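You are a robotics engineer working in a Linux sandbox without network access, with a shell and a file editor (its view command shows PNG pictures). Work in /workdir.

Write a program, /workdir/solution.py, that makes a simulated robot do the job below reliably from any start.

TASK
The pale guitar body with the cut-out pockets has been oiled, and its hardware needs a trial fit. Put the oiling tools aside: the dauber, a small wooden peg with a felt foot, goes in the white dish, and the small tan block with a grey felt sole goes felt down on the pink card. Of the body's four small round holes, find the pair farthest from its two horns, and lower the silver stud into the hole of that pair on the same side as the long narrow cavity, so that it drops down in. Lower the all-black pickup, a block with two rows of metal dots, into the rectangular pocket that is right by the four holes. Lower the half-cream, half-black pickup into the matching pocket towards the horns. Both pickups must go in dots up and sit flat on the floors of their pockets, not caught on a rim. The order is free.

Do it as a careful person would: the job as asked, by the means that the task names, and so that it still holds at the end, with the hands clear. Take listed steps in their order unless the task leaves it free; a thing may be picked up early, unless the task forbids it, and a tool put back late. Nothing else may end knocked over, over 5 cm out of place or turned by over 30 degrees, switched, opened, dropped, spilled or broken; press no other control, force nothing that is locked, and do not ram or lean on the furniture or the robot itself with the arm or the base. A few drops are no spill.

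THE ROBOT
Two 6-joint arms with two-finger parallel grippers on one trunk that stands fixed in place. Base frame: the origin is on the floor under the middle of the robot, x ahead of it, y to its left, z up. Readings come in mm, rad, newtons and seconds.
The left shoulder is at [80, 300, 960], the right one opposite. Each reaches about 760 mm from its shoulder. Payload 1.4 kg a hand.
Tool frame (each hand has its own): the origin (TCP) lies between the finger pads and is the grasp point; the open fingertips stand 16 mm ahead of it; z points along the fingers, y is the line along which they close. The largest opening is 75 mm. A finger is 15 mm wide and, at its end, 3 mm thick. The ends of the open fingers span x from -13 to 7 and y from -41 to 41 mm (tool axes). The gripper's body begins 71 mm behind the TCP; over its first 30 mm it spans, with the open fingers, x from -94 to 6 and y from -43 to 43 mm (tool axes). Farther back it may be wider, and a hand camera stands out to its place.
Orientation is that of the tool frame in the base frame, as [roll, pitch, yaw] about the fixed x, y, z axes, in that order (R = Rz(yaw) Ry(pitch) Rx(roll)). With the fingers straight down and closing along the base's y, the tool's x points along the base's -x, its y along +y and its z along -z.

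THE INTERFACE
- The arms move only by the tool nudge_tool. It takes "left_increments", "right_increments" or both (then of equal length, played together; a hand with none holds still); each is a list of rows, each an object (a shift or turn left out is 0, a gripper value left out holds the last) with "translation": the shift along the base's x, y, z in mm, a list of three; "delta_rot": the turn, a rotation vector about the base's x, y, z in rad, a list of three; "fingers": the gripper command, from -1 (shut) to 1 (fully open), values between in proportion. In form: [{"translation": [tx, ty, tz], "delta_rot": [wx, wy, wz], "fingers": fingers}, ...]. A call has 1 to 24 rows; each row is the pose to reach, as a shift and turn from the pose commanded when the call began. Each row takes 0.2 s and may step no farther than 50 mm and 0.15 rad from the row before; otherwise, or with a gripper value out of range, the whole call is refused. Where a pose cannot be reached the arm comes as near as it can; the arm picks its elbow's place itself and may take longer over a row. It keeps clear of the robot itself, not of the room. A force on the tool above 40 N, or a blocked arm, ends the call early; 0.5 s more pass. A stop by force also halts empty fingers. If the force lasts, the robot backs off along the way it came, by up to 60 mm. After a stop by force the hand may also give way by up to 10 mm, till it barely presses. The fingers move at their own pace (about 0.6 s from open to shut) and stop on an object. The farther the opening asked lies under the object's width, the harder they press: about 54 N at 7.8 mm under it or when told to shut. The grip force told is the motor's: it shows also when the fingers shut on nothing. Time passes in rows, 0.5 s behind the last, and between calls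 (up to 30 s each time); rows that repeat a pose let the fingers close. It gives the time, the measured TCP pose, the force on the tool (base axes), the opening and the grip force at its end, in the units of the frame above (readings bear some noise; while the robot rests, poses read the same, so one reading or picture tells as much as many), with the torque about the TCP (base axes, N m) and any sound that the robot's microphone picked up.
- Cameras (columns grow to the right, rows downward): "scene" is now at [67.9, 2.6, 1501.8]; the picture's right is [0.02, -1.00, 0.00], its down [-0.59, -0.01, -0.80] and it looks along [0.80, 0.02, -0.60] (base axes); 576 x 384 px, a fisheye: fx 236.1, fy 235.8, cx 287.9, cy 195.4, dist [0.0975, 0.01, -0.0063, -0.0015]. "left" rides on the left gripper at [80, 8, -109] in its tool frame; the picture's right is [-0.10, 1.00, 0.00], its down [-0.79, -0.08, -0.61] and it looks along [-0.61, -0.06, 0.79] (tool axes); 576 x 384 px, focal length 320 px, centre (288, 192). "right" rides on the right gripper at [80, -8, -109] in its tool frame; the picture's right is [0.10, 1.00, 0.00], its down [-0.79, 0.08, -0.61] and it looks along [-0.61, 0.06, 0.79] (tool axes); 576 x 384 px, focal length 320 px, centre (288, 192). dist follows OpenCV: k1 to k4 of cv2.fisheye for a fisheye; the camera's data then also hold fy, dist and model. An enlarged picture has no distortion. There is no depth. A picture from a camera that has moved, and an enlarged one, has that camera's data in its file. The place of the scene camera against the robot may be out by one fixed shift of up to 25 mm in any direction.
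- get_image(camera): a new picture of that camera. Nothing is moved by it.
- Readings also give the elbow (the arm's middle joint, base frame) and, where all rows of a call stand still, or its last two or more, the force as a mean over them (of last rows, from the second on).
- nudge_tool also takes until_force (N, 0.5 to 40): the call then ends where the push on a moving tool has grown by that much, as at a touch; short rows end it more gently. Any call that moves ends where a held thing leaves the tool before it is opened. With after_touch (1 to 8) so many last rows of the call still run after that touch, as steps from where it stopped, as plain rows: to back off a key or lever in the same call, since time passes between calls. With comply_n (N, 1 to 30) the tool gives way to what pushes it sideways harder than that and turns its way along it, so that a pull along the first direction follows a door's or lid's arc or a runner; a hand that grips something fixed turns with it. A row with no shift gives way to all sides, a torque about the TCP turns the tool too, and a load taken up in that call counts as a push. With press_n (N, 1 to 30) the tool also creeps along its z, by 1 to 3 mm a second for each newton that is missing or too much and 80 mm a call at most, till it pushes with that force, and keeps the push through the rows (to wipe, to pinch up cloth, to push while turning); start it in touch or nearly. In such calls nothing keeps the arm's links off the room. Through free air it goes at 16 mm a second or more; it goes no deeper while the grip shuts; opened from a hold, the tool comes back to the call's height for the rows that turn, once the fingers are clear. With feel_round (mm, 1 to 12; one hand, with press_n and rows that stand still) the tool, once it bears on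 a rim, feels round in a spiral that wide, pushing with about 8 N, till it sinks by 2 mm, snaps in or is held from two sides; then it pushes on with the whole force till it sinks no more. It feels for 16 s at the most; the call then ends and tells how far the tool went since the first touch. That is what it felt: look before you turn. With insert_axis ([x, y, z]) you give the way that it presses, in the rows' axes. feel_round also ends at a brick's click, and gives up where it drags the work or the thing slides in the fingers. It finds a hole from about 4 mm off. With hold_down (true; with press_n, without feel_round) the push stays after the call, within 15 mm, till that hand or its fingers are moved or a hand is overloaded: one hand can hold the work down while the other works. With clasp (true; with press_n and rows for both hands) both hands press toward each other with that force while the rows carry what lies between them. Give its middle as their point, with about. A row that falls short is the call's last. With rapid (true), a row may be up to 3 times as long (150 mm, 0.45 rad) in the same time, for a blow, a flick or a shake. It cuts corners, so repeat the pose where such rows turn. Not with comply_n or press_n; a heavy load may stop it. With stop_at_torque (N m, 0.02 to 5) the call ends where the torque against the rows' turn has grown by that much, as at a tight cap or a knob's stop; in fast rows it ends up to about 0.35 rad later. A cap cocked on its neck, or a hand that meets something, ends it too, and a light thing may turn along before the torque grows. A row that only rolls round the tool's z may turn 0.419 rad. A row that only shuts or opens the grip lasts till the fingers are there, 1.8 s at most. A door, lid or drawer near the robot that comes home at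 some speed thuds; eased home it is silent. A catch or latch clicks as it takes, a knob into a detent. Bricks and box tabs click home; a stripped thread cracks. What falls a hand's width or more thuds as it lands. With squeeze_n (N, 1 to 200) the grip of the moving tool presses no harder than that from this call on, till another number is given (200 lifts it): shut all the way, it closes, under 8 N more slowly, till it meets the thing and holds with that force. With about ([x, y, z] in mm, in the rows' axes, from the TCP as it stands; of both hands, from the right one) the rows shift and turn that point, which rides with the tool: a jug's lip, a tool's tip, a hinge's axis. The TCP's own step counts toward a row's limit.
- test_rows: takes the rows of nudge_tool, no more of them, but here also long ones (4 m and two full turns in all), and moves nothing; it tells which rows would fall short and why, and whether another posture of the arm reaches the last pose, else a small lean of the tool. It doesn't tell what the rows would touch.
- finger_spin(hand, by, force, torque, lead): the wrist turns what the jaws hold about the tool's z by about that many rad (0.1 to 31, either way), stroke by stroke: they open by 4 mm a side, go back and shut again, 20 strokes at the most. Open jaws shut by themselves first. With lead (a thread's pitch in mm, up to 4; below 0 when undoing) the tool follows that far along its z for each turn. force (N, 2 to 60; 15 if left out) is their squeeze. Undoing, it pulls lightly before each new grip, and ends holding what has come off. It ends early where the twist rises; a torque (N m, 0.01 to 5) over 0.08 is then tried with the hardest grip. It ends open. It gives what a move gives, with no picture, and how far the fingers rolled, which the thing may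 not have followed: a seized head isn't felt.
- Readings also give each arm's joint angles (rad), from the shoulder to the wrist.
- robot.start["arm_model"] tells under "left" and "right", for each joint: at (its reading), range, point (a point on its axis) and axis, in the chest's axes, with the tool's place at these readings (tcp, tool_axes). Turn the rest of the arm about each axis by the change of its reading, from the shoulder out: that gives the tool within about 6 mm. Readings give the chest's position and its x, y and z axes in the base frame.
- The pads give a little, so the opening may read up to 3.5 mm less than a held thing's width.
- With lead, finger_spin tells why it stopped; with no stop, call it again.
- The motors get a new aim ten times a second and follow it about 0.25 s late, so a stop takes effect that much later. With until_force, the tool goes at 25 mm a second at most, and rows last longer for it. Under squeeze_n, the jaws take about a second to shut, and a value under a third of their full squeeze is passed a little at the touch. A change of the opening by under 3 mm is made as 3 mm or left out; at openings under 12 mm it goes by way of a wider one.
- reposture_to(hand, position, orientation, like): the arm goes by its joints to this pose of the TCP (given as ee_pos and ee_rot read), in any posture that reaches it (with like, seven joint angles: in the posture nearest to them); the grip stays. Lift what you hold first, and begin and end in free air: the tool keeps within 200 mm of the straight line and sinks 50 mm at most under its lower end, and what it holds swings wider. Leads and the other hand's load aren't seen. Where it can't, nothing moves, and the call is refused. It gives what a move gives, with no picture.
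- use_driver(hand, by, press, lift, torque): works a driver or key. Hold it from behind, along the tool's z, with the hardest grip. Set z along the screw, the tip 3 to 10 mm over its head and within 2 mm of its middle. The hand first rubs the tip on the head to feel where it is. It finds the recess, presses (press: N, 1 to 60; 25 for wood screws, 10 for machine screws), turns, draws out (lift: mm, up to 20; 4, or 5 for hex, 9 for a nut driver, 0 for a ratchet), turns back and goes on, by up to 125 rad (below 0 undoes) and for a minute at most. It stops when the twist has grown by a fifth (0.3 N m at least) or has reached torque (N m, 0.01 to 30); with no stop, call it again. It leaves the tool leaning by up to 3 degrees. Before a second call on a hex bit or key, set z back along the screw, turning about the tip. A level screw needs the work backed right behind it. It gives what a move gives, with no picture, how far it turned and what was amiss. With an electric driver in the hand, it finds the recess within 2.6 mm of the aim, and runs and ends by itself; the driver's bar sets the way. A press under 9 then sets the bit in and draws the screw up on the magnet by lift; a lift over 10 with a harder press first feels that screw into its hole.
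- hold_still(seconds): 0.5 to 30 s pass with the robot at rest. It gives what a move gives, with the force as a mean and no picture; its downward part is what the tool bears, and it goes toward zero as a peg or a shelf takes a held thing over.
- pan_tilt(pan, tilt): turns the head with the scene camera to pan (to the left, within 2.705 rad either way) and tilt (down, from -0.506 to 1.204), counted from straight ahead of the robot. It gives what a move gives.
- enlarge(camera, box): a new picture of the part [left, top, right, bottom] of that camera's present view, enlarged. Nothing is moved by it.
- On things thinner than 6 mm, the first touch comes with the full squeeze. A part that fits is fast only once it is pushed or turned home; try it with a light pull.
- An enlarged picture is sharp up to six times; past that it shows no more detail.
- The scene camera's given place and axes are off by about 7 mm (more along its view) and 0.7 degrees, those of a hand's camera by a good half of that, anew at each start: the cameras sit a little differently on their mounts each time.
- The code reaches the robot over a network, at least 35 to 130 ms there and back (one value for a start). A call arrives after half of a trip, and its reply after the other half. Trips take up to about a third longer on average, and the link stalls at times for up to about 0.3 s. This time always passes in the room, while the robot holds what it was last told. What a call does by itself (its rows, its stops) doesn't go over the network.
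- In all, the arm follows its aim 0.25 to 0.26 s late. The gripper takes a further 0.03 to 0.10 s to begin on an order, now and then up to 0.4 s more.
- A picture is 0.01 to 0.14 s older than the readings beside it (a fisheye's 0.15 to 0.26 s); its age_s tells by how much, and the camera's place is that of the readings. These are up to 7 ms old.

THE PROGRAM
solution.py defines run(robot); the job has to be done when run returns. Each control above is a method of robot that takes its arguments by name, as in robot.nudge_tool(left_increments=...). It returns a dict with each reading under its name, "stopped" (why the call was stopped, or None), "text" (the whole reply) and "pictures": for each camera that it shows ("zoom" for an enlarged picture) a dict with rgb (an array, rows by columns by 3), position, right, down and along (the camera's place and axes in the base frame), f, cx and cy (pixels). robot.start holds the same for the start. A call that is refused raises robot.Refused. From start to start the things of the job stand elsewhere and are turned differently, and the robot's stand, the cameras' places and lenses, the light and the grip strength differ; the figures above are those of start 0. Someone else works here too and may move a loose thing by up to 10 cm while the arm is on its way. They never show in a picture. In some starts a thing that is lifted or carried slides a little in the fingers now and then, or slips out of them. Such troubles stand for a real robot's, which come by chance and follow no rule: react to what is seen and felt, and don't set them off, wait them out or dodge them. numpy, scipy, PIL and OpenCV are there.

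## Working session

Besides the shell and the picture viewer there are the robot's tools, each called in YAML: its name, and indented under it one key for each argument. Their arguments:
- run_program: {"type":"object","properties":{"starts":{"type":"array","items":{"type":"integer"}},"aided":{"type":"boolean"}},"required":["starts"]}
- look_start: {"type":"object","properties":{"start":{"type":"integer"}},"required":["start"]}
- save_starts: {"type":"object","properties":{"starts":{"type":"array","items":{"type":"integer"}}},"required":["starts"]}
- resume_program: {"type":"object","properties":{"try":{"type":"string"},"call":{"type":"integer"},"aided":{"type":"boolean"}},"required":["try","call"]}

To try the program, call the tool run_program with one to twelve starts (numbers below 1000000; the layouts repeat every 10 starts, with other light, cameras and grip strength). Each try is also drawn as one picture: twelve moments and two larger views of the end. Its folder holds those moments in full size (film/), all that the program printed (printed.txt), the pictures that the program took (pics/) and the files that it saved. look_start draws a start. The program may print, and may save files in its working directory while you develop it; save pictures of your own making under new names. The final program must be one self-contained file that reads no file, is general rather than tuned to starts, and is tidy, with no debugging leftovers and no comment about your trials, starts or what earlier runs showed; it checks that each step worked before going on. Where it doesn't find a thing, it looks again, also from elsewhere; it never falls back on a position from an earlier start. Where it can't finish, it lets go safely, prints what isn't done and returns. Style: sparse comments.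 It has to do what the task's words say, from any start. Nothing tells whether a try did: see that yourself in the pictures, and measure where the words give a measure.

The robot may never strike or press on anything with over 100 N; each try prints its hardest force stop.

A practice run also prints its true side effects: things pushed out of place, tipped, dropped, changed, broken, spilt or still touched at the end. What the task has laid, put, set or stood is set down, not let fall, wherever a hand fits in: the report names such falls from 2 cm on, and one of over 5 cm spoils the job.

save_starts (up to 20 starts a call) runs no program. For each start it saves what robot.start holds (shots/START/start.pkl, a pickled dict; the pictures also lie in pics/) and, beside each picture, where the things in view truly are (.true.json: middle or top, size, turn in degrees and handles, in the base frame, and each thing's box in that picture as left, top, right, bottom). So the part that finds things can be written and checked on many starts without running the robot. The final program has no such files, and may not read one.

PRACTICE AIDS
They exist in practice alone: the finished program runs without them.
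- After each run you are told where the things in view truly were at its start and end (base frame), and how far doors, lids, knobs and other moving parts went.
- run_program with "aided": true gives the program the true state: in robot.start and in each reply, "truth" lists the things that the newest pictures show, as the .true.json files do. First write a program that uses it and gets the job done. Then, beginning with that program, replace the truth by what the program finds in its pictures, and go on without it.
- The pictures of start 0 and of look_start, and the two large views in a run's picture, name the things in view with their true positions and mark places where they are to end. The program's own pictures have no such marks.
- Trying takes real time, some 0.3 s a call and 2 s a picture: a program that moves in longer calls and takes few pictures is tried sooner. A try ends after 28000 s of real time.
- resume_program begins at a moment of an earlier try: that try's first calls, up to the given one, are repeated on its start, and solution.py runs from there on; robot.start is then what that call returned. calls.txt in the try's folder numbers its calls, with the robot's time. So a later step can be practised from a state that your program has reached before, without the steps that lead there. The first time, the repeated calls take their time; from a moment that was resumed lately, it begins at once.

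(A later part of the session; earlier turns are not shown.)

```bash
cd /workdir/dev; cat parts/g_job.py
```

```text
# ---------------------------------------------------------------- choosing grips

Grip = namedtuple("Grip", "cost arm tool width")
NO_GRIP = Grip(np.inf, None, None, 0)
TILTS, SWINGS = np.arange(15, 56, 2.5) * DEG, np.arange(-60, 61, 5) * DEG
LOOKOUTS = (-130, 520, 45), (-260, 380, 0), (-230, 230, 0), (-200, 140, 30)  # from the guitar: x, y, degrees inward


def opening(width):
    return min(width + 18, 75)


def strain(world, heights, arm, tool, body):
    """What it costs to have the hand there, for want of reach or of clearance."""
    room = min(arm.room(tool), arm.room(raised(tool, 15)) + 0.05)
    clear = world.clearance(heights, apply(tool, body)) if room > 0.1 else -1
    return 8 * max(0.45 - room, 0) + 0.3 * max(6 - clear, 0) if clear >= 2 else np.inf


def grips(world, heights, arms, thing, T, opened=opening, kinds=None):
    """The best grip on a thing at T for each arm, pair of faces and tilt of the hand."""
    point = apply(T, thing.grip_height * UP)
    found = {}
    for arm, (angle, width, short) in itertools.product(arms, kinds or thing.grips):
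        azimuth, body = arm.azimuth(point), arm.body(opened(width))
        if thing.period:
            headings = bearing(T[:, 0]) + angle + np.array([0, np.pi])
        else:
            headings = azimuth + np.arange(-60, 61, 15) * DEG
        for heading, tilt in itertools.product(headings, TILTS):
            aside = abs(wrap(heading - azimuth))
            if aside > 110 * DEG:
                continue
            tool = pose(point - short * turn(heading * UP)[:, 0], hand_axes(heading, tilt)) @ pose(-PAD)
            cost = strain(world, heights, arm, tool, body) + 0.4 * aside ** 2 + 2 * (tilt - 30 * DEG) ** 2
            cost += 0.5 * (width > 60) + 0.02 * short
            key = arm.side, angle, short, tilt
            if cost < found.get(key, NO_GRIP).cost:
                found[key] = Grip(cost, arm, tool, width)
    return found


def pinches(world, heights, arm, thing):
    """Grips on a tipped thing that close along one of its own axes."""
    shape, axes = thing.shape, thing.T[:3, :3].T
    lines = [(shape.middle, *line) for line in zip(axes, np.ptp(shape.points, axis=0))]
    rises = (0, 3, 6, 10) if thing.period else (0, 3, 6)
    if not thing.period:
        lines[:2] = [(solid.mean(0), unit(np.cross(axes[2], UP)), np.ptp(solid[:, 0])) for solid, _, _ in shape.solids]
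    for (point, axis, width), sign, tilt, rise in itertools.product(lines, (1, -1), SWINGS, rises):
        if abs(axis[2]) < 0.6:
            level = hand_axes(bearing(sign * axis) - np.pi / 2, tilt)
            rolled = turn(np.arcsin(sign * axis[2]) * np.cross(level[:, 1], UP)) @ level
            tool = pose(apply(thing.T, point) + rise * UP, rolled) @ pose(-PAD)
            cost = strain(world, heights, arm, tool, arm.body(opening(width))) + 0.5 * tilt ** 2 + 0.05 * rise
            if cost < np.inf:
                yield Grip(cost, arm, tool, width)


def stands(world, heights, arm):
    """For each tilt and heading of the hand, the pose over bare bench that strains it least."""
    bare = (widened(world.taken(heights), 20) == 0) & (np.abs(world.grid - arm.shoulder - [420, 0, 0]) < 150).all(2)
    spots, body = world.grid[::12, ::12][bare[::12, ::12]], arm.body(75)
    space = 2 * cv2.distanceTransform(np.uint8(heights <= BENCH + 3), cv2.DIST_L2, 3)
    heights = heights + 20 * (heights > BENCH + 3)

    def rated(spot, aside, tilt):
        tool = pose(spot + 35 * UP, hand_axes(arm.azimuth(spot) + aside * DEG, tilt)) @ pose(-PAD)
        return strain(world, heights, arm, tool, body), tool
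    cramps = [min(rated(spot, 0, 50 * DEG)[0], 2) - min(space[world.cell(spot)], 130) / 100 for spot in spots]
    for tilt, aside in itertools.product(SWINGS, (0, -65, 65, -90, 90)) if cramps else ():
        costs, tools = zip(*(rated(spot, aside, tilt) for spot in spots))
        if min(costs) < np.inf:
            yield tools[np.add(costs, cramps).argmin()]


def rightings(world, heights, arm, thing):
    """Ways to set a tipped thing down so that it settles upright, or else so that it can be righted from there."""
    size = thing.shape.points.max(0)
    limits = 0.7 * np.arctan2(2 * size[1], size[2]), 17 * DEG, 17 * DEG
    for pick, stand in itertools.product(pinches(world, heights, arm, thing), stands(world, heights, arm)):
        T = stand @ inv(pick.tool) @ thing.T
        quarters = round(lean_of(T) / (90 * DEG))
        askew = abs(lean_of(T) - quarters * 90 * DEG) / limits[quarters]
        if askew < 1:
            place = raised(stand, BENCH - apply(T, thing.shape.points)[:, 2].min())
            outward = turn(arm.azimuth(T[:3, 3]) * UP)[:, 0] @ T[:3, :3]
            headfirst = outward[2] if thing.period else abs(outward[2])  # blocks rise best foot outward, pegs sideways
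            ahead = 0, 6.5 + 2 * headfirst, 10 + 2 * abs(outward[0])
            cost = pick.cost + strain(world, heights, arm, place, arm.body(pick.width + 12)) + 2 * askew
            yield cost + ahead[quarters], pick, place


def cheapest(found):
    return min(found, key=lambda grip: grip.cost, default=NO_GRIP)


def pairing(picks, places):
    """The cheapest pair of grips that agree in arm, faces and tilt, with its cost."""
    pairs = [(pick.cost + places[key].cost, pick, places[key]) for key, pick in picks.items() if key in places]
    return min(pairs, key=lambda pair: pair[0], default=(np.inf, None, None))


# ---------------------------------------------------------------- the job

class Job:
    def __init__(self, robot):
        self.robot = robot
        self.world = World(robot)
        self.arms = [Arm(robot, side) for side in ("left", "right")]
        self.dauber, self.block, self.cream, self.black, self.stud, self.dish, self.card = self.world.things
        self.seats = {self.cream: NECK_POCKET, self.black: BRIDGE_POCKET, self.stud: STUD_HOLE}
        self.play = {self.cream: 3.0, self.black: 3.0, self.stud: 0.35}
        self.holders = {self.dauber: self.dish, self.block: self.card}
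        self.order = [self.dauber, self.block, self.cream, self.black, self.stud]
        self.setbacks, self.misses = Counter(), Counter()

    def goal(self, thing):
        if thing in self.seats:
            return self.world.guitar @ self.seats[thing]
        holder = self.holders[thing]
        return raised(holder.T, 2 if holder is self.card else 3.5)

    def started(self, thing):
        """Whether this is the stud, and it sticks in its hole."""
        if thing is not self.stud or thing.T is None:
            return False
        return thing.T[2, 3] < TOP - 3 and np.linalg.norm((thing.T - self.goal(thing))[:2, 3]) < 8

    def release_pose(self, thing, goal):
        """Where the thing is let go: the fingers have no room in a pocket or a hole."""
        return raised(goal, {self.stud: 26, self.cream: 12, self.black: 12}.get(thing, 0))

    def relays(self, thing, heights, picks, places, offsets):
        """Ways by a bare spot of the bench or of the guitar's top, where the thing can be taken anew."""
        world = self.world
        supports = [(BENCH, widened(world.taken(heights), 4), np.arange(560, 380, -5))]
        if thing.period:  # broad enough to bridge the holes
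            supports.append((TOP, widened(np.uint8(heights != TOP), 4), np.arange(440, 620, 5)))
        foot = box(np.linspace(-1, 1, 9), np.linspace(-1, 1, 5), [0]) * thing.shape.points.max(0)
        ys = world.guitar[1, 3] + offsets
        options = []
        for (level, taken, xs), y, yaw in itertools.product(supports, ys, np.arange(0, 180, 20) * DEG):
            spots = (pose((x, y, level), yaw * UP) for x in xs)
            spot = next((T for T in spots if not taken[world.cell(apply(T, foot))].any()), None)
            if spot is not None:
                between = grips(world, heights, self.arms, thing, spot)
                first, second = pairing(picks, between), pairing(between, places)
                options.append((first[0] + second[0], *first[1:], spot))
        return options

    def drags(self, thing, heights):
        """Ways to draw a thing over the bench, pinched at any angle, to where it can be taken squarely."""
        world, points = self.world, apply(thing.T, thing.shape.points)
        kinds = [(a, np.ptp(thing.shape.points @ turn(a * UP)[:, 1]), 0) for a in np.arange(0, 180, 15) * DEG]
        picks = [grip._replace(cost=grip.cost + rise / 5) for rise in (0, 5.5) for grip in
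                 self.wary(thing, grips(world, heights, self.arms, thing, raised(thing.T, rise), kinds=kinds)).values()]
        front = apply(world.guitar, GUITAR_EDGES[0])[:, 0].min()  # the bench is sure to reach that far
        for course, length in itertools.product(np.arange(80, 281, 20) * DEG, (30, 60, 90)):
            way = np.linspace(0, length, 10)[1:, None, None] * turn(course * UP)[:, 0]
            if heights[world.cell(points + way)].max() <= BENCH and (points + way)[..., 0].min() > front:
                pinch = cheapest(one for one in picks if one.arm.room(pose(way[-1, 0]) @ one.tool) > 0.1
                                 and world.clearance(heights, apply(one.tool, one.arm.body(75)) + way) > 2)
                after = cheapest(grips(world, heights, self.arms, thing, pose(way[-1, 0]) @ thing.T).values())
                yield pinch.cost + after.cost + length / 300, pinch, way[-1, 0]

    def wary(self, thing, found):
        """The grips, with those of a kind that has failed made dearer."""
        return {key: grip._replace(cost=grip.cost + 0.3 * self.setbacks[thing, grip.arm, grip.width])
                for key, grip in found.items()}

    def choose(self, thing):
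        """The grip for taking the thing, and what to do with it then."""
        world = self.world
        heights = world.heights(2, but=thing)
        if self.started(thing):  # held by its head's rim, it goes all the way with the fingers clear of the wood
            pick = cheapest(grips(world, heights, self.arms, thing, raised(thing.T, 6.2)).values())
            if pick.arm is None:
                raise Failed("no arm can push the stud down")
            return pick, partial(self.press_home, pick.arm)
        if thing.astray and lean_of(thing.T) > 8 * DEG:
            options = [(cost + 0.5 * self.setbacks[thing, arm, pick.width], pick, place)
                       for arm in self.arms for cost, pick, place in rightings(world, heights, arm, thing)]
            cost, pick, place = min(options, key=lambda option: option[0], default=(np.inf, None, None))
            if cost == np.inf:
                raise Failed(f"no arm can right the {thing.name}")
            return pick, partial(self.lay, pick.arm, place)
        picks = self.wary(thing, grips(world, heights, self.arms, thing, thing.T))
        if thing in (self.cream, self.black) and cheapest(picks.values()).cost > 2:
            cost, pinch, shift = min(self.drags(thing, heights), key=lambda option: option[0], default=(np.inf, 0, 0))
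            if cost < cheapest(picks.values()).cost:
                return pinch, partial(self.drag, pinch.arm, shift)
        goal = self.release_pose(thing, self.goal(thing))
        eased = heights - 4 * (thing in self.seats)
        options = []
        for degrees in (0, 15, -15, 30, -30, 45, -45, 60, -60, 75, -75, 90) if thing is self.block else (0,):
            turned = goal @ pose(rot=degrees * DEG * UP)
            places = self.wary(thing, grips(world, eased, self.arms, thing, turned, lambda width: width + 8))
            cost, pick, place = pairing(picks, places)
            options.append((cost + abs(degrees) / 60, pick, place, None))
        for bearable, offsets in ((1.5, np.r_[-130:171:20]), (8, np.r_[-400:-190:40, 240:450:40])):
            if min(option[0] for option in options) > bearable:
                options += [(cost + 1, *rest) for cost, *rest in self.relays(thing, heights, picks, places, offsets)]
        cost, pick, place, spot = min(options, key=lambda option: option[0])
        if pick is None or cost == np.inf:
            raise Failed(f"no arm can bring the {thing.name} to its place")
        return pick, partial(self.put, place, spot)

    def cross(self, arm, goal, gap=None):
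        """Takes the hand to a pose, just high enough above all that is known to stand on the way."""
        world = self.world
        heights = world.heights(12, but=arm.held)
        points = arm.body(max(arm.gap, gap or 0))
        if arm.held:
            points = np.vstack([points, apply(arm.hold, arm.held.shape.points)])
        start = arm.tool
        for level in min(start[2, 3], goal[2, 3]) + np.arange(0, 200, 8):
            ends = [arm.eased(raised(T, max(level - T[2, 3], 0))) for T in (start, goal)]
            way = [ends[0], *arm.path(*ends, 10)]
            if min(world.clearance(heights, apply(T, points)) for T in way) > 30:
                break
        if level > start[2, 3] + 3:
            arm.move(ends[0], step=20)
            arm.settle(ends[0], 8, 5, 3 * DEG, 2)
        arm.move(ends[1], gap=gap)
        if level > goal[2, 3] + 3:
            arm.move(arm.eased(goal), step=20)

    def take(self, thing, grip):
        world, arm = self.world, grip.arm
        relative = inv(thing.T) @ grip.tool

        def approach(height):
            return arm.above(thing.T @ relative, height)

        def sight(reach):
            return world.sight_thing(arm, thing, world.hand_view(arm, apply(thing.T, 1.2 * thing.shape.points)), reach)

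        def lost():
            if not self.started(thing):
                thing.T = None
            return Failed(f"the {thing.name} is not where it was")
        self.cross(arm, approach(55), opening(grip.width))
        world.sight_guitar(arm, [world.hand_view(arm)])
        if not sight(12):
            raise lost()
        arm.settle(approach(22), 2, 3, tries=3)
        if not sight(5):
            raise lost()
        arm.move(approach(4), step=8)
        sight(3)
        if not arm.settle(approach(0), 1.0, 1.2, tries=4) and not arm.settle(approach(0), 2.2, 2.2, 1.5 * DEG, 4):
            raise Failed(f"the fingers do not get round the {thing.name}")
        hold = inv(arm.tool) @ thing.T
        arm.set_gap(0)
        widths = [width for _, width, _ in thing.grips]
        least = grip.width if grip.width in widths else min(grip.width, *widths)  # pinched askew, it may turn square
        if not least - 5 < arm.gap < grip.width + 2.5:
            arm.set_gap(opening(grip.width))
            raise Failed(f"the fingers did not close on the {thing.name}")
        arm.held, arm.origin = thing, thing.T
        arm.hold = arm.first_hold = pose((0, -apply(hold @ relative, PAD)[1], 0)) @ hold

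    def look(self, arm, goal):
        """Measures the held thing against the fingers, and the hand against the guitar if that is in view."""
        world, thing = self.world, arm.held
        points = np.vstack([apply(T, thing.shape.points) for T in (arm.tool @ arm.hold, goal)])
        views = [world.hand_view(arm), world.hand_view(arm, points)]
        world.sight_held(arm, views[1])
        seen = world.sight_guitar(arm, views)
        thing.T = arm.tool @ arm.hold
        return seen

    def sunk(self, arm, mouth):
        """Looks how far the held thing's foot is below the guitar's top."""
        if not self.look(arm, mouth):
            raise Failed("the guitar body is not where it was")
        return TOP - arm.held.T[2, 3]

    def hover(self, arm, aim, lengthwise, sideways):
        """Steers the held thing by sight till it hangs level just over the aim, within these tolerances."""
        for _ in range(10):
            self.sunk(arm, aim)
            miss = twist_between(arm.held.T, aim)
            aside = miss[:3] @ arm.tool[:3, 1]
            skew = np.linalg.norm(miss[3:]) > 1.2 * DEG
            if miss[2] > -5 and np.linalg.norm(miss[:2]) < lengthwise and abs(aside) < sideways and not skew:
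                return True
            step = 0.8 * np.r_[miss[:2], max(miss[2] + 3, -8), miss[3:] * skew]
            arm.move(nudged(arm.held.T, step) @ inv(arm.hold))
        return False

    def lift_clear(self, arm, mouth):
        for _ in range(7):
            arm.move(raised(arm.tool, min(TOP + 10 - arm.held.T[2, 3], 12)))
            if self.sunk(arm, mouth) < -6:
                return
        raise Failed(f"the {arm.held.name} is caught")

    def insert_pickup(self, arm, mouth, width):
        """Lowers the pickup into its pocket as far as the fingers can go without touching the wood."""
        thing, hand = arm.held, arm.body(width + 10)
        heights = self.world.heights(10, but=thing)
        ahead = np.cross(arm.tool[:3, 1], UP)
        for offset in (0, -1.3, 1.3, 0, -2.6, 2.6):  # sight is least sure along its own line
            if not self.hover(arm, pose(offset * ahead) @ mouth, 1.15, 1.15):
                continue
            down, inside = 4.5 + thing.T[2, 3] - TOP, False
            for push in range(6):
                arm.move(raised(arm.tool, -min(down, 9)))
                sunk = self.sunk(arm, mouth)
                spare = min(self.world.clearance(heights, apply(arm.tool, hand)) - 2.5, 15 - sunk)
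                inside = (inside or sunk > 2.5) and lean_of(thing.T) < 4 * DEG
                if inside and spare > -1.5 and (spare < 2 or push > 1 and sunk > 4):
                    return
                if not inside and (push or sunk > 2.5):
                    break
                down = spare if inside else 4.5 - sunk
            self.lift_clear(arm, mouth)
        raise Failed(f"the {thing.name} does not go into its pocket")

    def start_stud(self, arm, mouth):
        """Lets the stud's tip weave lightly over the snug hole, and pushes it in far enough to stand by itself."""
        left = arm.tool[:3, 1]
        ahead = np.cross(left, UP)
        rows = np.arange(-2, 109)
        weave = (np.outer(np.interp(rows, (0, 104, 108), (0, 7.5, 4)), ahead)
                 + np.outer(np.interp(rows, np.r_[0, 4:104:8, 104], np.r_[0, 3.2 * (-1) ** np.arange(13), 0]), left))
        offsets = ((0, 0), (0, 0), (0, 0), (-1.5, 1), (1.5, -1), (-1.5, -1), (1.5, 1))
        for (farther, aside), deeper in zip(2 * offsets, itertools.cycle((2, 3.5, 1))):
            self.hover(arm, pose((farther - 3) * ahead + aside * left) @ mouth, 1.5, 0.7)
            touching = raised(arm.reading, TOP - deeper - self.stud.T[2, 3])
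            descent = [(T, 0) for T in arm.path(arm.reading, touching, 2)]
            arm.press(8, 3, descent + [(pose(shift) @ touching, 0.7) for shift in weave])
            sunk, gain = self.sunk(arm, mouth), np.inf
            for force in (11, 12, 13, 14):  # in doubt, push on: pulling it out of the hole swings it in the fingers
                if -2 < sunk < 6.3 and (sunk > 2 or gain > 1):
                    arm.press(force, 4)
                    gain = self.sunk(arm, mouth) - sunk
                    sunk += gain
            if sunk >= 6.3:
                return
            self.lift_clear(arm, mouth)
            self.world.sight_swing(arm)
        raise Failed("the stud does not go into its hole")

    def press_home(self, arm):
        goal = self.goal(self.stud)
        height = self.stud.T[2, 3] - goal[2, 3]
        for force in (10, 12, 12, 13, 13, 14):
            arm.press(force, min(height, 6))
            before, height = height, TOP - goal[2, 3] - self.sunk(arm, arm.held.T)
            if height < 0.7 or height < 3 and before - height < 0.4:
                break
        self.let_go(arm, self.stud.T)
        self.world.sight_seated(arm, self.stud, self.play[self.stud])

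    def drag(self, arm, shift):
        arm.move(pose(shift + 2 * UP) @ arm.tool, step=6)
        self.let_go(arm, pose(shift) @ arm.origin)

    def set_down(self, arm, goal):
        """Lowers the held thing till it stands."""
        def height():
            return (arm.tool @ arm.hold)[2, 3] - goal[2, 3]
        arm.settle(raised(goal, max(height() - 12, 6)) @ inv(arm.hold), 2, 4, tries=3)
        stalls = 0
        for _ in range(8):
            before = height()
            if before < 0:
                return
            arm.move(raised(goal, -1.5 if before < 9 else 5) @ inv(arm.hold), step=8)
            stalls = stalls + 1 if before - height() < 0.7 else 0
            if stalls and height() < (3 if stalls == 1 else 14):  # it may have slid down in the fingers unseen
                return
        raise Failed(f"the {arm.held.name} does not go down")

    def lay(self, arm, place):
        """Turns the held thing with the hand, sets it on the bench and lets it settle there."""
        self.cross(arm, raised(place, 25))
        arm.check_grip()
        if arm.held:
            self.world.sight_guitar(arm, [self.world.hand_view(arm)])
            self.set_down(arm, place @ arm.hold)
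            self.let_go(arm, None)

    def put(self, grip, spot=None):
        """Brings the held thing to its goal, or to the given spot, and lets it go."""
        world, arm, thing = self.world, grip.arm, grip.arm.held
        holder = self.holders.get(thing) if spot is None else None
        seated = spot is None and holder is None
        goal = self.goal(thing) if spot is None else spot
        spin = wrap(bearing((grip.tool @ arm.hold)[:, 0]) - bearing(goal[:, 0]))
        goal = goal @ pose(rot=(np.round(spin / np.pi) * np.pi if thing.period and not holder else spin) * UP)
        rim = TOP if seated else BENCH + DISH_HEIGHT if holder is self.dish else goal[2, 3]
        mouth = raised(goal, rim - goal[2, 3])
        self.cross(arm, arm.above(mouth @ inv(arm.hold), 18))
        if seated and thing is self.stud:
            self.start_stud(arm, mouth)
            goal = thing.T
        elif seated:
            self.insert_pickup(arm, mouth, grip.width)
        else:
            self.look(arm, mouth)
            if holder:
                if not world.sight_thing(arm, holder, world.hand_view(arm), 15):
                    raise Failed(f"the {holder.name} is not where it was")
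                goal = pose(self.goal(thing)[:3, 3], goal[:3, :3])
            self.set_down(arm, goal)
        self.let_go(arm, goal)
        if seated and thing is not self.stud:
            world.sight_seated(arm, thing, self.play[thing])

    def let_go(self, arm, T):
        wide = min(arm.gap + 12, 75)
        arm.set_gap(wide)
        for _ in range(3):
            if arm.gap < wide - 4:  # hemmed in, the fingers would drag what they press against
                arm.set_gap(0)
                arm.move(raised(arm.tool, 5))
                arm.set_gap(wide)
        arm.held.T, arm.held = T, None
        arm.move(arm.above(arm.tool, 25), step=10)

    def put_back(self, arm):
        """Sets the held thing down where it was taken, unless it is the stud and sticks in its hole."""
        if self.started(arm.held):
            self.let_go(arm, arm.held.T)
        else:
            self.cross(arm, raised(arm.origin, 18) @ inv(arm.hold))
            self.set_down(arm, arm.origin)
            self.let_go(arm, arm.origin)

    def withdraw(self, arm):
        """Frees the hand and takes it out of the way."""
        for chances in range(4, -1, -1):
            try:
                if arm.held:
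                    arm.check_grip()
                if arm.held and chances > 1:
                    self.put_back(arm)
                elif arm.held:
                    self.let_go(arm, arm.tool @ arm.hold)
                arm.move(arm.above(arm.tool, 50), step=15)
                arm.park()
                return
            except Failed as why:
                print(why)

    def calibrate(self):
        for arm in self.arms:
            if not arm.calibrated:
                try:
                    self.world.calibrate(arm)
                finally:
                    self.withdraw(arm)

    def seek(self, thing):
        """Looks with the hands' cameras, from the side and from the front, for a thing that the head does not find."""
        self.calibrate()
        for arm in self.arms:
            try:
                for x, y, heading in LOOKOUTS:
                    at = self.world.guitar[:3, 3] + [x, y * arm.sign, 130]
                    self.cross(arm, arm.eased(pose(at, hand_axes(-heading * arm.sign * DEG, 10 * DEG))), 75)
                    if self.world.scout(arm, thing):
                        return
            finally:
                self.withdraw(arm)
        raise Failed(f"the {thing.name} is not to be seen")

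    def locate(self):
        self.world.review(self.seats)
        for thing in self.world.things:
            if thing.T is None and self.misses[thing] < 2:
                try:
                    self.seek(thing)
                except Failed as why:
                    print(why)
                    self.misses[thing] += 1
                    thing.astray = bool(thing.grips)

    def attempt(self, thing):
        self.calibrate()
        pick, sequel = self.choose(thing)
        try:
            self.take(thing, pick)
            sequel()
        except Failed as why:
            print(why)
            self.setbacks[thing, pick.arm, pick.width] += 1
        finally:
            self.withdraw(pick.arm)

    def in_place(self, thing):
        if thing.T is None or self.holders.get(thing, thing).T is None:
            return False
        miss = inv(self.goal(thing)) @ thing.T
        across = self.play.get(thing, 11) + 3
        height = 1.6 if thing is self.stud else 5
        return np.linalg.norm(miss[:2, 3]) < across and abs(miss[2, 3]) < height and lean_of(miss) < 4 * DEG

    def work(self):
        for arm in self.arms:
            arm.travel(pose(arm.reading[:3, 3] + [-15, 0, 110], arm.reading[:3, :3]))
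            arm.park()
        tries = dict.fromkeys(self.order, 12)
        while True:
            self.locate()
            thing = next((thing for thing in self.order if tries[thing] > 0 and not self.in_place(thing)), None)
            if thing is None:
                return
            if thing.T is None or self.holders.get(thing, thing).T is None:
                tries[thing] -= 6
                continue
            tries[thing] -= 1
            try:
                self.attempt(thing)
            except Failed as why:  # there may be a way once the others are gone
                print(why)
                tries[thing] -= 2
                self.order.sort(key=lambda one: one is thing)


def run(robot):
    job = Job(robot)
    try:
        job.work()
    except (Failed, robot.Refused) as why:
        print(why)
    undone = [thing.name for thing in job.order if not job.in_place(thing)]
    print("Not in place: " + ", ".join(undone) if undone else "Everything is in place.")
```

```bash
cd /workdir/dev; cat parts/e_arm.py; cat parts/a_geom.py
```

```text
# ---------------------------------------------------------------- the arms

PAD = np.array([-1.5, 0, 7.0])  # the middle of the pads' ends, where things are taken


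def finger_edges(gap):
    points, directions = [], []
    for side in (1, -1):
        line = FINGER * [1, side, 1] + [0, side * gap / 2, 0]
        for a, b, count in zip(line, line[1:], (12, 12, 2, 5, 12)):
            points.append(np.linspace(a + 0.15 * (b - a), b - 0.15 * (b - a), count))
            directions.append(np.tile(-side * unit(b - a), (count, 1)))
    points = np.vstack(points)
    return points, np.vstack(directions), np.tile(LIGHTER, (len(points), 1)).astype(float)


def hand_solids(gap):
    """The fingers and the gripper's body as convex solids in the tool's frame."""
    tip = np.vstack([FINGER[1:], [[-6, 2.8, 15.6], [-27, 6, -12], [6, 0, -12]]])
    root = np.vstack([FINGER[[0, 1, 5]], [[6, 0, -12], [6, 0, -71], [6, 25, -71], [-60, 0, -71], [-60, 25, -71]]])
    fingers = [part * [1, side, 1] + [0, side * gap / 2, 0] for side in (1, -1) for part in (tip, root)]
    return fingers + [box((-94, 6), (-43, 43), (-101, -71))]


class Arm:
    """One arm. The world's frame is the one the head camera sees; the arm learns how its readings differ from it."""

    UPPER, FORE, WRIST = 264.0, 252.2, 74.0
    WRIST_CENTRE = np.array([-43.6, 0, -166.5])
    # Errors: the base's twist, joints two to five, droop with reach, the tool's twist, and a twist that holds nearby.
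    PRIOR = spread([15, 15, 4], np.array([0.3, 0.3, 1.0]) * DEG, np.array([0.4, 0.5, 2, 1.8, 0.2]) * DEG,
                   [3] * 3, np.array([1.5, 1.5, 3.5]) * DEG, [2] * 3, [0.3 * DEG] * 3)
    BANDS = np.array([5, 10, 7, 6, 5, 4.5]) / 1000  # how far each joint trails its aim through friction and play
    PLAY = 0.0025  # the first joint's share of that which its reading does not show
    STIFFNESS = np.array([80, 80, 80, 10, 10, 10]) * 1000.0  # of the joints' drives, N mm per rad
    FLEX = 0.45  # mm per N by which the readings sink under a push while the tool stands still

    def __init__(self, robot, side):
        self.robot, self.side, self.state = robot, side, robot.start
        self.sign = 1 if side == "left" else -1
        self.shoulder = np.array([60.0, 300.0 * self.sign, 960.0])
        self.lens = View(robot.start["pictures"][side])
        self.told_mount = self.mount = inv(self.reading) @ self.lens.told
        self.error, self.cov = np.zeros(len(self.PRIOR)), self.PRIOR.copy()
        self.last_look = self.reading
        self.slack, self.play = np.zeros(6), 0.0
        self.calibrated = False
        self.held = self.hold = self.first_hold = self.origin = None

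    @property
    def reading(self):
        axes = Rotation.from_euler("xyz", self.state[self.side + "_ee_rot"]).as_matrix()
        return pose(self.state[self.side + "_ee_pos"], axes)

    @property
    def gap(self):
        return self.state[self.side + "_finger_gap"]

    @property
    def swing(self):
        """The first joint's turn to the left; the two arms count it in mirrored ways."""
        return -self.sign * self.state[self.side + "_joint angles"][0]

    @property
    def tool(self):
        return self.corrected(self.reading)

    def azimuth(self, point):
        return bearing(point[:2] - self.shoulder[:2])

    def posture(self, reading):
        """Places and axes of the joints, and how much room the tightest of them has left (rad)."""
        centre = apply(reading, self.WRIST_CENTRE)
        azimuth = self.azimuth(centre)
        out, across = np.array([np.cos(azimuth), np.sin(azimuth), 0]), np.array([-np.sin(azimuth), np.cos(azimuth), 0])
        fingers = reading[:3, 2]
        link = unit(fingers - (fingers @ across) * across)
        shoulder, wrist = self.shoulder + 20 * out, centre - self.WRIST * link
        span = np.linalg.norm(wrist - shoulder)
        straight = (span ** 2 - self.UPPER ** 2 - self.FORE ** 2) / (2 * self.UPPER * self.FORE)
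        bend = np.arccos(np.clip(straight, -1, 1))
        slant = np.arctan2((wrist - shoulder) @ out, wrist[2] - shoulder[2])
        upper = slant - bend * self.FORE / (self.UPPER + self.FORE)
        elbow = shoulder + self.UPPER * (np.sin(upper) * out + np.cos(upper) * UP)
        pitch = wrap(np.arctan2(link @ out, link[2]) - upper - bend) - 0.24
        hinge = np.cross(across, link)
        roll = np.arctan2(hinge @ reading[:3, 1], hinge @ reading[:3, 0])
        room = min(bend - 0.25 - 5 * max(straight - 1, 0), 2.7 - bend, 4 * (1.51 - abs(pitch)), 2.0 - abs(roll),
                   1.35 - abs(np.arcsin(fingers @ across)), 2 * (upper + 0.6))
        return [(shoulder - 20 * out, UP), (shoulder, across), (elbow, across), (wrist, across), (centre, hinge),
                (centre, fingers)], room

    def screws(self, reading):
        """The tool's twist for a unit turn of each joint, a row to the joint."""
        joints, _ = self.posture(reading)
        return np.array([np.r_[np.cross(axis, reading[:3, 3] - point), axis] for point, axis in joints])

    def nearness(self, reading):
        twist = twist_between(self.last_look, reading)
        return np.exp(-(np.linalg.norm(twist[:3]) + 150 * np.linalg.norm(twist[3:])) / 250)

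    def arrive(self, reading):
        """Lets the error that held near the last look fade on the way to this one."""
        fade = np.r_[np.ones(17), np.full(6, min(self.nearness(reading), 0.99))]
        self.error = fade * self.error
        self.cov = np.outer(fade, fade) * self.cov + (1 - fade ** 2) * self.PRIOR
        if self.nearness(reading) < 0.999:
            loose = self.screws(reading) * np.array([[1.2], [0.3], [0.3], [0.5], [2.5], [2.5]]) / 1000
            self.cov[17:, 17:] += loose.T @ loose
        self.last_look = reading

    def corrector(self, reading):
        """The tool's pose in the world at this reading, as a function of the errors."""
        screws, near = self.screws(reading), self.nearness(reading)
        droop = screws[1] * (np.linalg.norm(reading[:2, 3] - self.shoulder[:2]) - 500) / 100

        def corrected(error):
            base = nudged(pose(self.shoulder), error[:6]) @ pose(-self.shoulder)
            twist = np.r_[self.play, error[6:10], 0] @ screws + error[10] * droop + near * error[17:]
            return base @ nudged(reading, twist) @ pose(error[11:14], error[14:17])
        return corrected

    def corrected(self, reading):
        return self.corrector(reading)(self.error)

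    def reading_for(self, T):
        reading = T
        for _ in range(3):
            reading = reading @ inv(self.corrected(reading)) @ T
        return reading

    def room(self, T):
        base = nudged(pose(self.shoulder), self.error[:6]) @ pose(-self.shoulder)
        return self.posture(inv(base) @ T @ inv(pose(self.error[11:14], self.error[14:17])))[1]

    def eased(self, T):
        """T with the fingers tilted outward as far as it takes to be in reach."""
        azimuth = self.azimuth(T[:3, 3])
        tilts = [nudged(T, np.r_[0, 0, 0, np.sin(azimuth), -np.cos(azimuth), 0] * k * DEG) for k in range(25)]
        return max(tilts, key=lambda tilted: min(self.room(tilted), 0.2))

    def above(self, T, height):
        """T raised and drawn back along the fingers' heading, which keeps it in reach."""
        return self.eased(pose(T[:3, 3] + height * (UP - 0.6 * T[:3, 2] * [1, 1, 0]), T[:3, :3]))

    def body(self, gap):
        """Points on the fingers, the gripper and the camera, in the tool's frame."""
        camera = apply(self.mount, box((-13, 0, 13), (-13, 13), (-28, -14, 0)))
        lines = [FINGER * [1, side, 1] + [0, side * gap / 2, 0] for side in (1, -1)]
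        lines += [box([6], [side * gap / 2], (15, -71)) for side in (1, -1)]
        return np.vstack([camera, *hand_solids(gap), *(along(line, 5)[0] for line in lines)])

    def command(self, start, aims, gap=None):
        twists = [twist_between(start, aim) for aim in aims]
        rows = [{"translation": twist[:3].tolist(), "delta_rot": twist[3:].tolist()} for twist in twists]
        if gap is not None:
            rows = [dict(row, fingers=float(np.clip(gap / 37.5 - 1, -1, 1))) for row in rows]
        try:
            self.state = self.robot.nudge_tool(**{self.side + "_increments": rows})
        except self.robot.Refused as why:
            raise Failed(f"a move of the {self.side} arm was refused: {why}")

    def aims(self, poses):
        """What to command for these readings so that each joint's slack is taken up on the way, and the slack then."""
        slack, aims = self.slack, []
        taken_up = slack @ self.screws(self.reading)
        for before, T in zip([self.reading] + poses, poses):
            screws = self.screws(T)
            limit = np.maximum(self.BANDS, np.abs(slack))
            turns = np.linalg.lstsq(screws.T, twist_between(before, T), rcond=1e-6)[0]
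            slack = np.clip(slack + 4 * turns, -limit, limit)
            aims.append(nudged(T, slack @ screws - taken_up))
        return aims, slack

    def send(self, poses, gap=None):
        """Goes through these readings in one call, and learns from where it ends how much slack is taken up."""
        aims, slack = self.aims(poses)
        screws = self.screws(poses[-1])
        swing = self.swing
        self.command(self.reading, aims, gap)
        play = np.clip(self.play + swing - self.swing, -self.PLAY, self.PLAY)
        miss = twist_between(poses[-1], self.reading) + (play - self.play) * screws[0]
        doubt = spread(0.5 * self.BANDS) @ screws
        slack = slack - 0.7 * doubt @ np.linalg.solve(screws.T @ doubt + spread([0.7] * 3, [0.002] * 3), miss)
        self.slack, self.play = np.clip(slack, -1.2 * self.BANDS, 1.2 * self.BANDS), play
        if self.state["stopped"]:
            raise Failed(f"the {self.side} arm was stopped: {self.state['stopped']}")

    def loaded(self, reading, force):
        """The aim at which the soft joints push straight down with this force while the tool stays at the reading."""
        aim, pads = reading, apply(reading, PAD)
        for (point, axis), stiffness in zip(self.posture(reading)[0][::-1], self.STIFFNESS[::-1]):
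            aim = pose(point, axis * (axis @ np.cross(pads - point, -force * UP)) / stiffness) @ pose(-point) @ aim
        return aim

    def press(self, force, sink, approach=()):
        """Pushes straight down on what may give way by about that far, and eases off again where it got to.

        The approach, pairs of a reading and a force, is played first.
        """
        start, light = approach[-1] if approach else (self.reading, 0)
        ramp = np.minimum(np.arange(1, 12) / 8, 1)
        poses, forces = zip(*approach, *((raised(start, -s * sink), light + s * (force - light)) for s in ramp))
        aims, self.slack = self.aims(list(poses))
        lead = twist_between(poses[-1], aims[-1])
        aims = [self.reading, *map(self.loaded, aims, forces)]
        for first in range(1, len(aims), 24):
            self.command(aims[first - 1], aims[first:first + 24])
            if self.state["stopped"]:  # a stop takes the push off by itself
                self.slack = np.zeros(6)
                return
        rest = nudged(raised(start, min(self.reading[2, 3] - start[2, 3] + self.FLEX * force, 0)), lead)
        self.command(aims[-1], [self.loaded(rest, s * force) for s in np.linspace(1, 0, 7)[1:]])

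    def path(self, start, goal, step):
        """Readings between two, along an arc round the shoulder."""
        swing = wrap(self.azimuth(goal[:3, 3]) - self.azimuth(start[:3, 3]))

        def swung(T, angle):
            return pose(self.shoulder, angle * UP) @ pose(-self.shoulder) @ T
        twist = twist_between(start, swung(goal, -swing))
        radius = max(np.linalg.norm(T[:2, 3] - self.shoulder[:2]) for T in (start, goal))
        length = np.hypot(np.linalg.norm(twist[:3]), radius * swing)
        count = int(max(length / step, (np.linalg.norm(twist[3:]) + abs(swing)) / 0.085, 3)) + 1
        return [swung(nudged(start, s * twist), s * swing) for s in np.arange(1, count + 1) / count]

    def travel(self, *goals, step=22, gap=None):
        poses = [self.reading]
        for goal in goals:
            poses += self.path(poses[-1], goal, step)
        for first in range(1, len(poses), 24):
            shift = twist_between(poses[first - 1], self.reading)
            self.send([nudged(T, shift) for T in poses[first:first + 24]], gap)

    def move(self, *goals, **options):
        self.travel(*map(self.reading_for, goals), **options)

    def settle(self, goal, across=1.0, height=1.5, angle=0.8 * DEG, tries=5):
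        before = np.inf
        for left in range(tries, -1, -1):
            miss = twist_between(self.tool, goal)
            there = np.linalg.norm(miss[:2]) < across and abs(miss[2]) < height and np.linalg.norm(miss[3:]) < angle
            blocked, before = -miss[2] > max(0.75 * before, 7), abs(miss[2])
            if there or blocked or not left:
                return there
            self.move(nudged(self.tool, 0.8 * miss), step=8)

    def set_gap(self, gap):
        self.send([self.reading] * 2, gap)

    def check_grip(self):
        self.state = self.robot.hold_still(seconds=1.0)
        if self.held and self.gap < 2.5:
            print(f"the {self.held.name} slipped out of the fingers")
            self.held.astray = True
            self.held.T = self.held = None

    def park(self):
        self.travel(pose((300, 560 * self.sign, 1100), hand_axes(48 * DEG * self.sign, 35 * DEG)))
"""Trial fit of guitar hardware: clears away the oiling tools, then seats a stud and two pickups."""
import itertools
from collections import Counter, namedtuple
from functools import partial

import cv2
import numpy as np
from scipy.linalg import block_diag
from scipy.spatial.transform import Rotation

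UP = np.array([0.0, 0.0, 1.0])
DEG = np.pi / 180


class Failed(Exception):
    pass


# ---------------------------------------------------------------- geometry (mm, rad, 4 x 4 poses)

def pose(at=(0, 0, 0), rot=None):
    T = np.eye(4)
    T[:3, 3] = at
    if rot is not None:
        T[:3, :3] = turn(rot) if np.ndim(rot) == 1 else rot
    return T


def turn(vector):
    return cv2.Rodrigues(np.asarray(vector, float))[0]


def turn_between(A, B):
    return Rotation.from_matrix(B[:3, :3] @ A[:3, :3].T).as_rotvec()


def inv(T):
    return pose(-T[:3, :3].T @ T[:3, 3], T[:3, :3].T)


def apply(T, points):
    return np.asarray(points) @ T[:3, :3].T + T[:3, 3]


def nudged(T, twist):
    """T shifted by twist[:3] and turned about its own origin by twist[3:], both in the outer axes."""
    return pose(T[:3, 3] + twist[:3], turn(twist[3:]) @ T[:3, :3])


def twist_between(A, B):
    return np.r_[B[:3, 3] - A[:3, 3], turn_between(A, B)]


def raised(T, height):
    return pose(T[:3, 3] + height * UP, T[:3, :3])


def unit(v):
    return v / np.maximum(np.linalg.norm(v, axis=-1, keepdims=True), 1e-9)


def wrap(angle):
    return (angle + np.pi) % (2 * np.pi) - np.pi


def bearing(v):
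    return np.arctan2(v[1], v[0])


def lean_of(T):
    return np.arccos(np.clip(T[2, 2], -1, 1))


def spread(*sigmas):
    return np.diag(np.square(np.hstack(sigmas)))


def hand_axes(heading, tilt):
    """Tool axes with a level closing line and the fingers tilted from straight down towards the heading."""
    z = np.array([np.sin(tilt) * np.cos(heading), np.sin(tilt) * np.sin(heading), -np.cos(tilt)])
    y = np.array([-np.sin(heading), np.cos(heading), 0.0])
    return np.c_[np.cross(y, z), y, z]


def ring(radius, z, centre=(0, 0), count=24):
    a = np.arange(count) * 2 * np.pi / count
    return np.c_[centre[0] + radius * np.cos(a), centre[1] + radius * np.sin(a), np.full(count, z)]


def lathe(*profile):
    return np.vstack([ring(radius, z) for radius, z in profile])


def rounded(length, width, radius, z, y=0.0):
    a = np.linspace(0, np.pi / 2, 5)
    corner = np.c_[length / 2 - radius * (1 - np.cos(a)), width / 2 - radius * (1 - np.sin(a))]
    half = np.vstack([corner, corner[::-1] * [-1, 1]])
    return np.c_[np.vstack([half, -half]) + [0, y], np.full(20, z)]


def slab(length, width, radius, low, high, y=0.0):
    return np.vstack([rounded(length, width, radius, z, y) for z in (low, high)])


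def box(xs, ys, zs):
    return np.array(list(itertools.product(xs, ys, zs)), float)


def along(line, step):
    """Evenly spaced points of a polyline, with its direction at each."""
    run = np.r_[0, np.cumsum(np.linalg.norm(np.diff(line, axis=0), axis=1))]
    count = max(int(run[-1] / step), 1)
    s = (np.arange(count) + 0.5) * run[-1] / count
    i = np.clip(np.searchsorted(run, s) - 1, 0, len(line) - 2)
    direction = unit(line[i + 1] - line[i])
    return line[i] + direction * (s - run[i])[:, None], direction


def closed(line):
    return np.vstack([line, line[:1]])


def widened(image, radius):
    size = 2 * int(round(radius)) + 1
    return cv2.dilate(image, cv2.getStructuringElement(cv2.MORPH_ELLIPSE, (size, size)))
```

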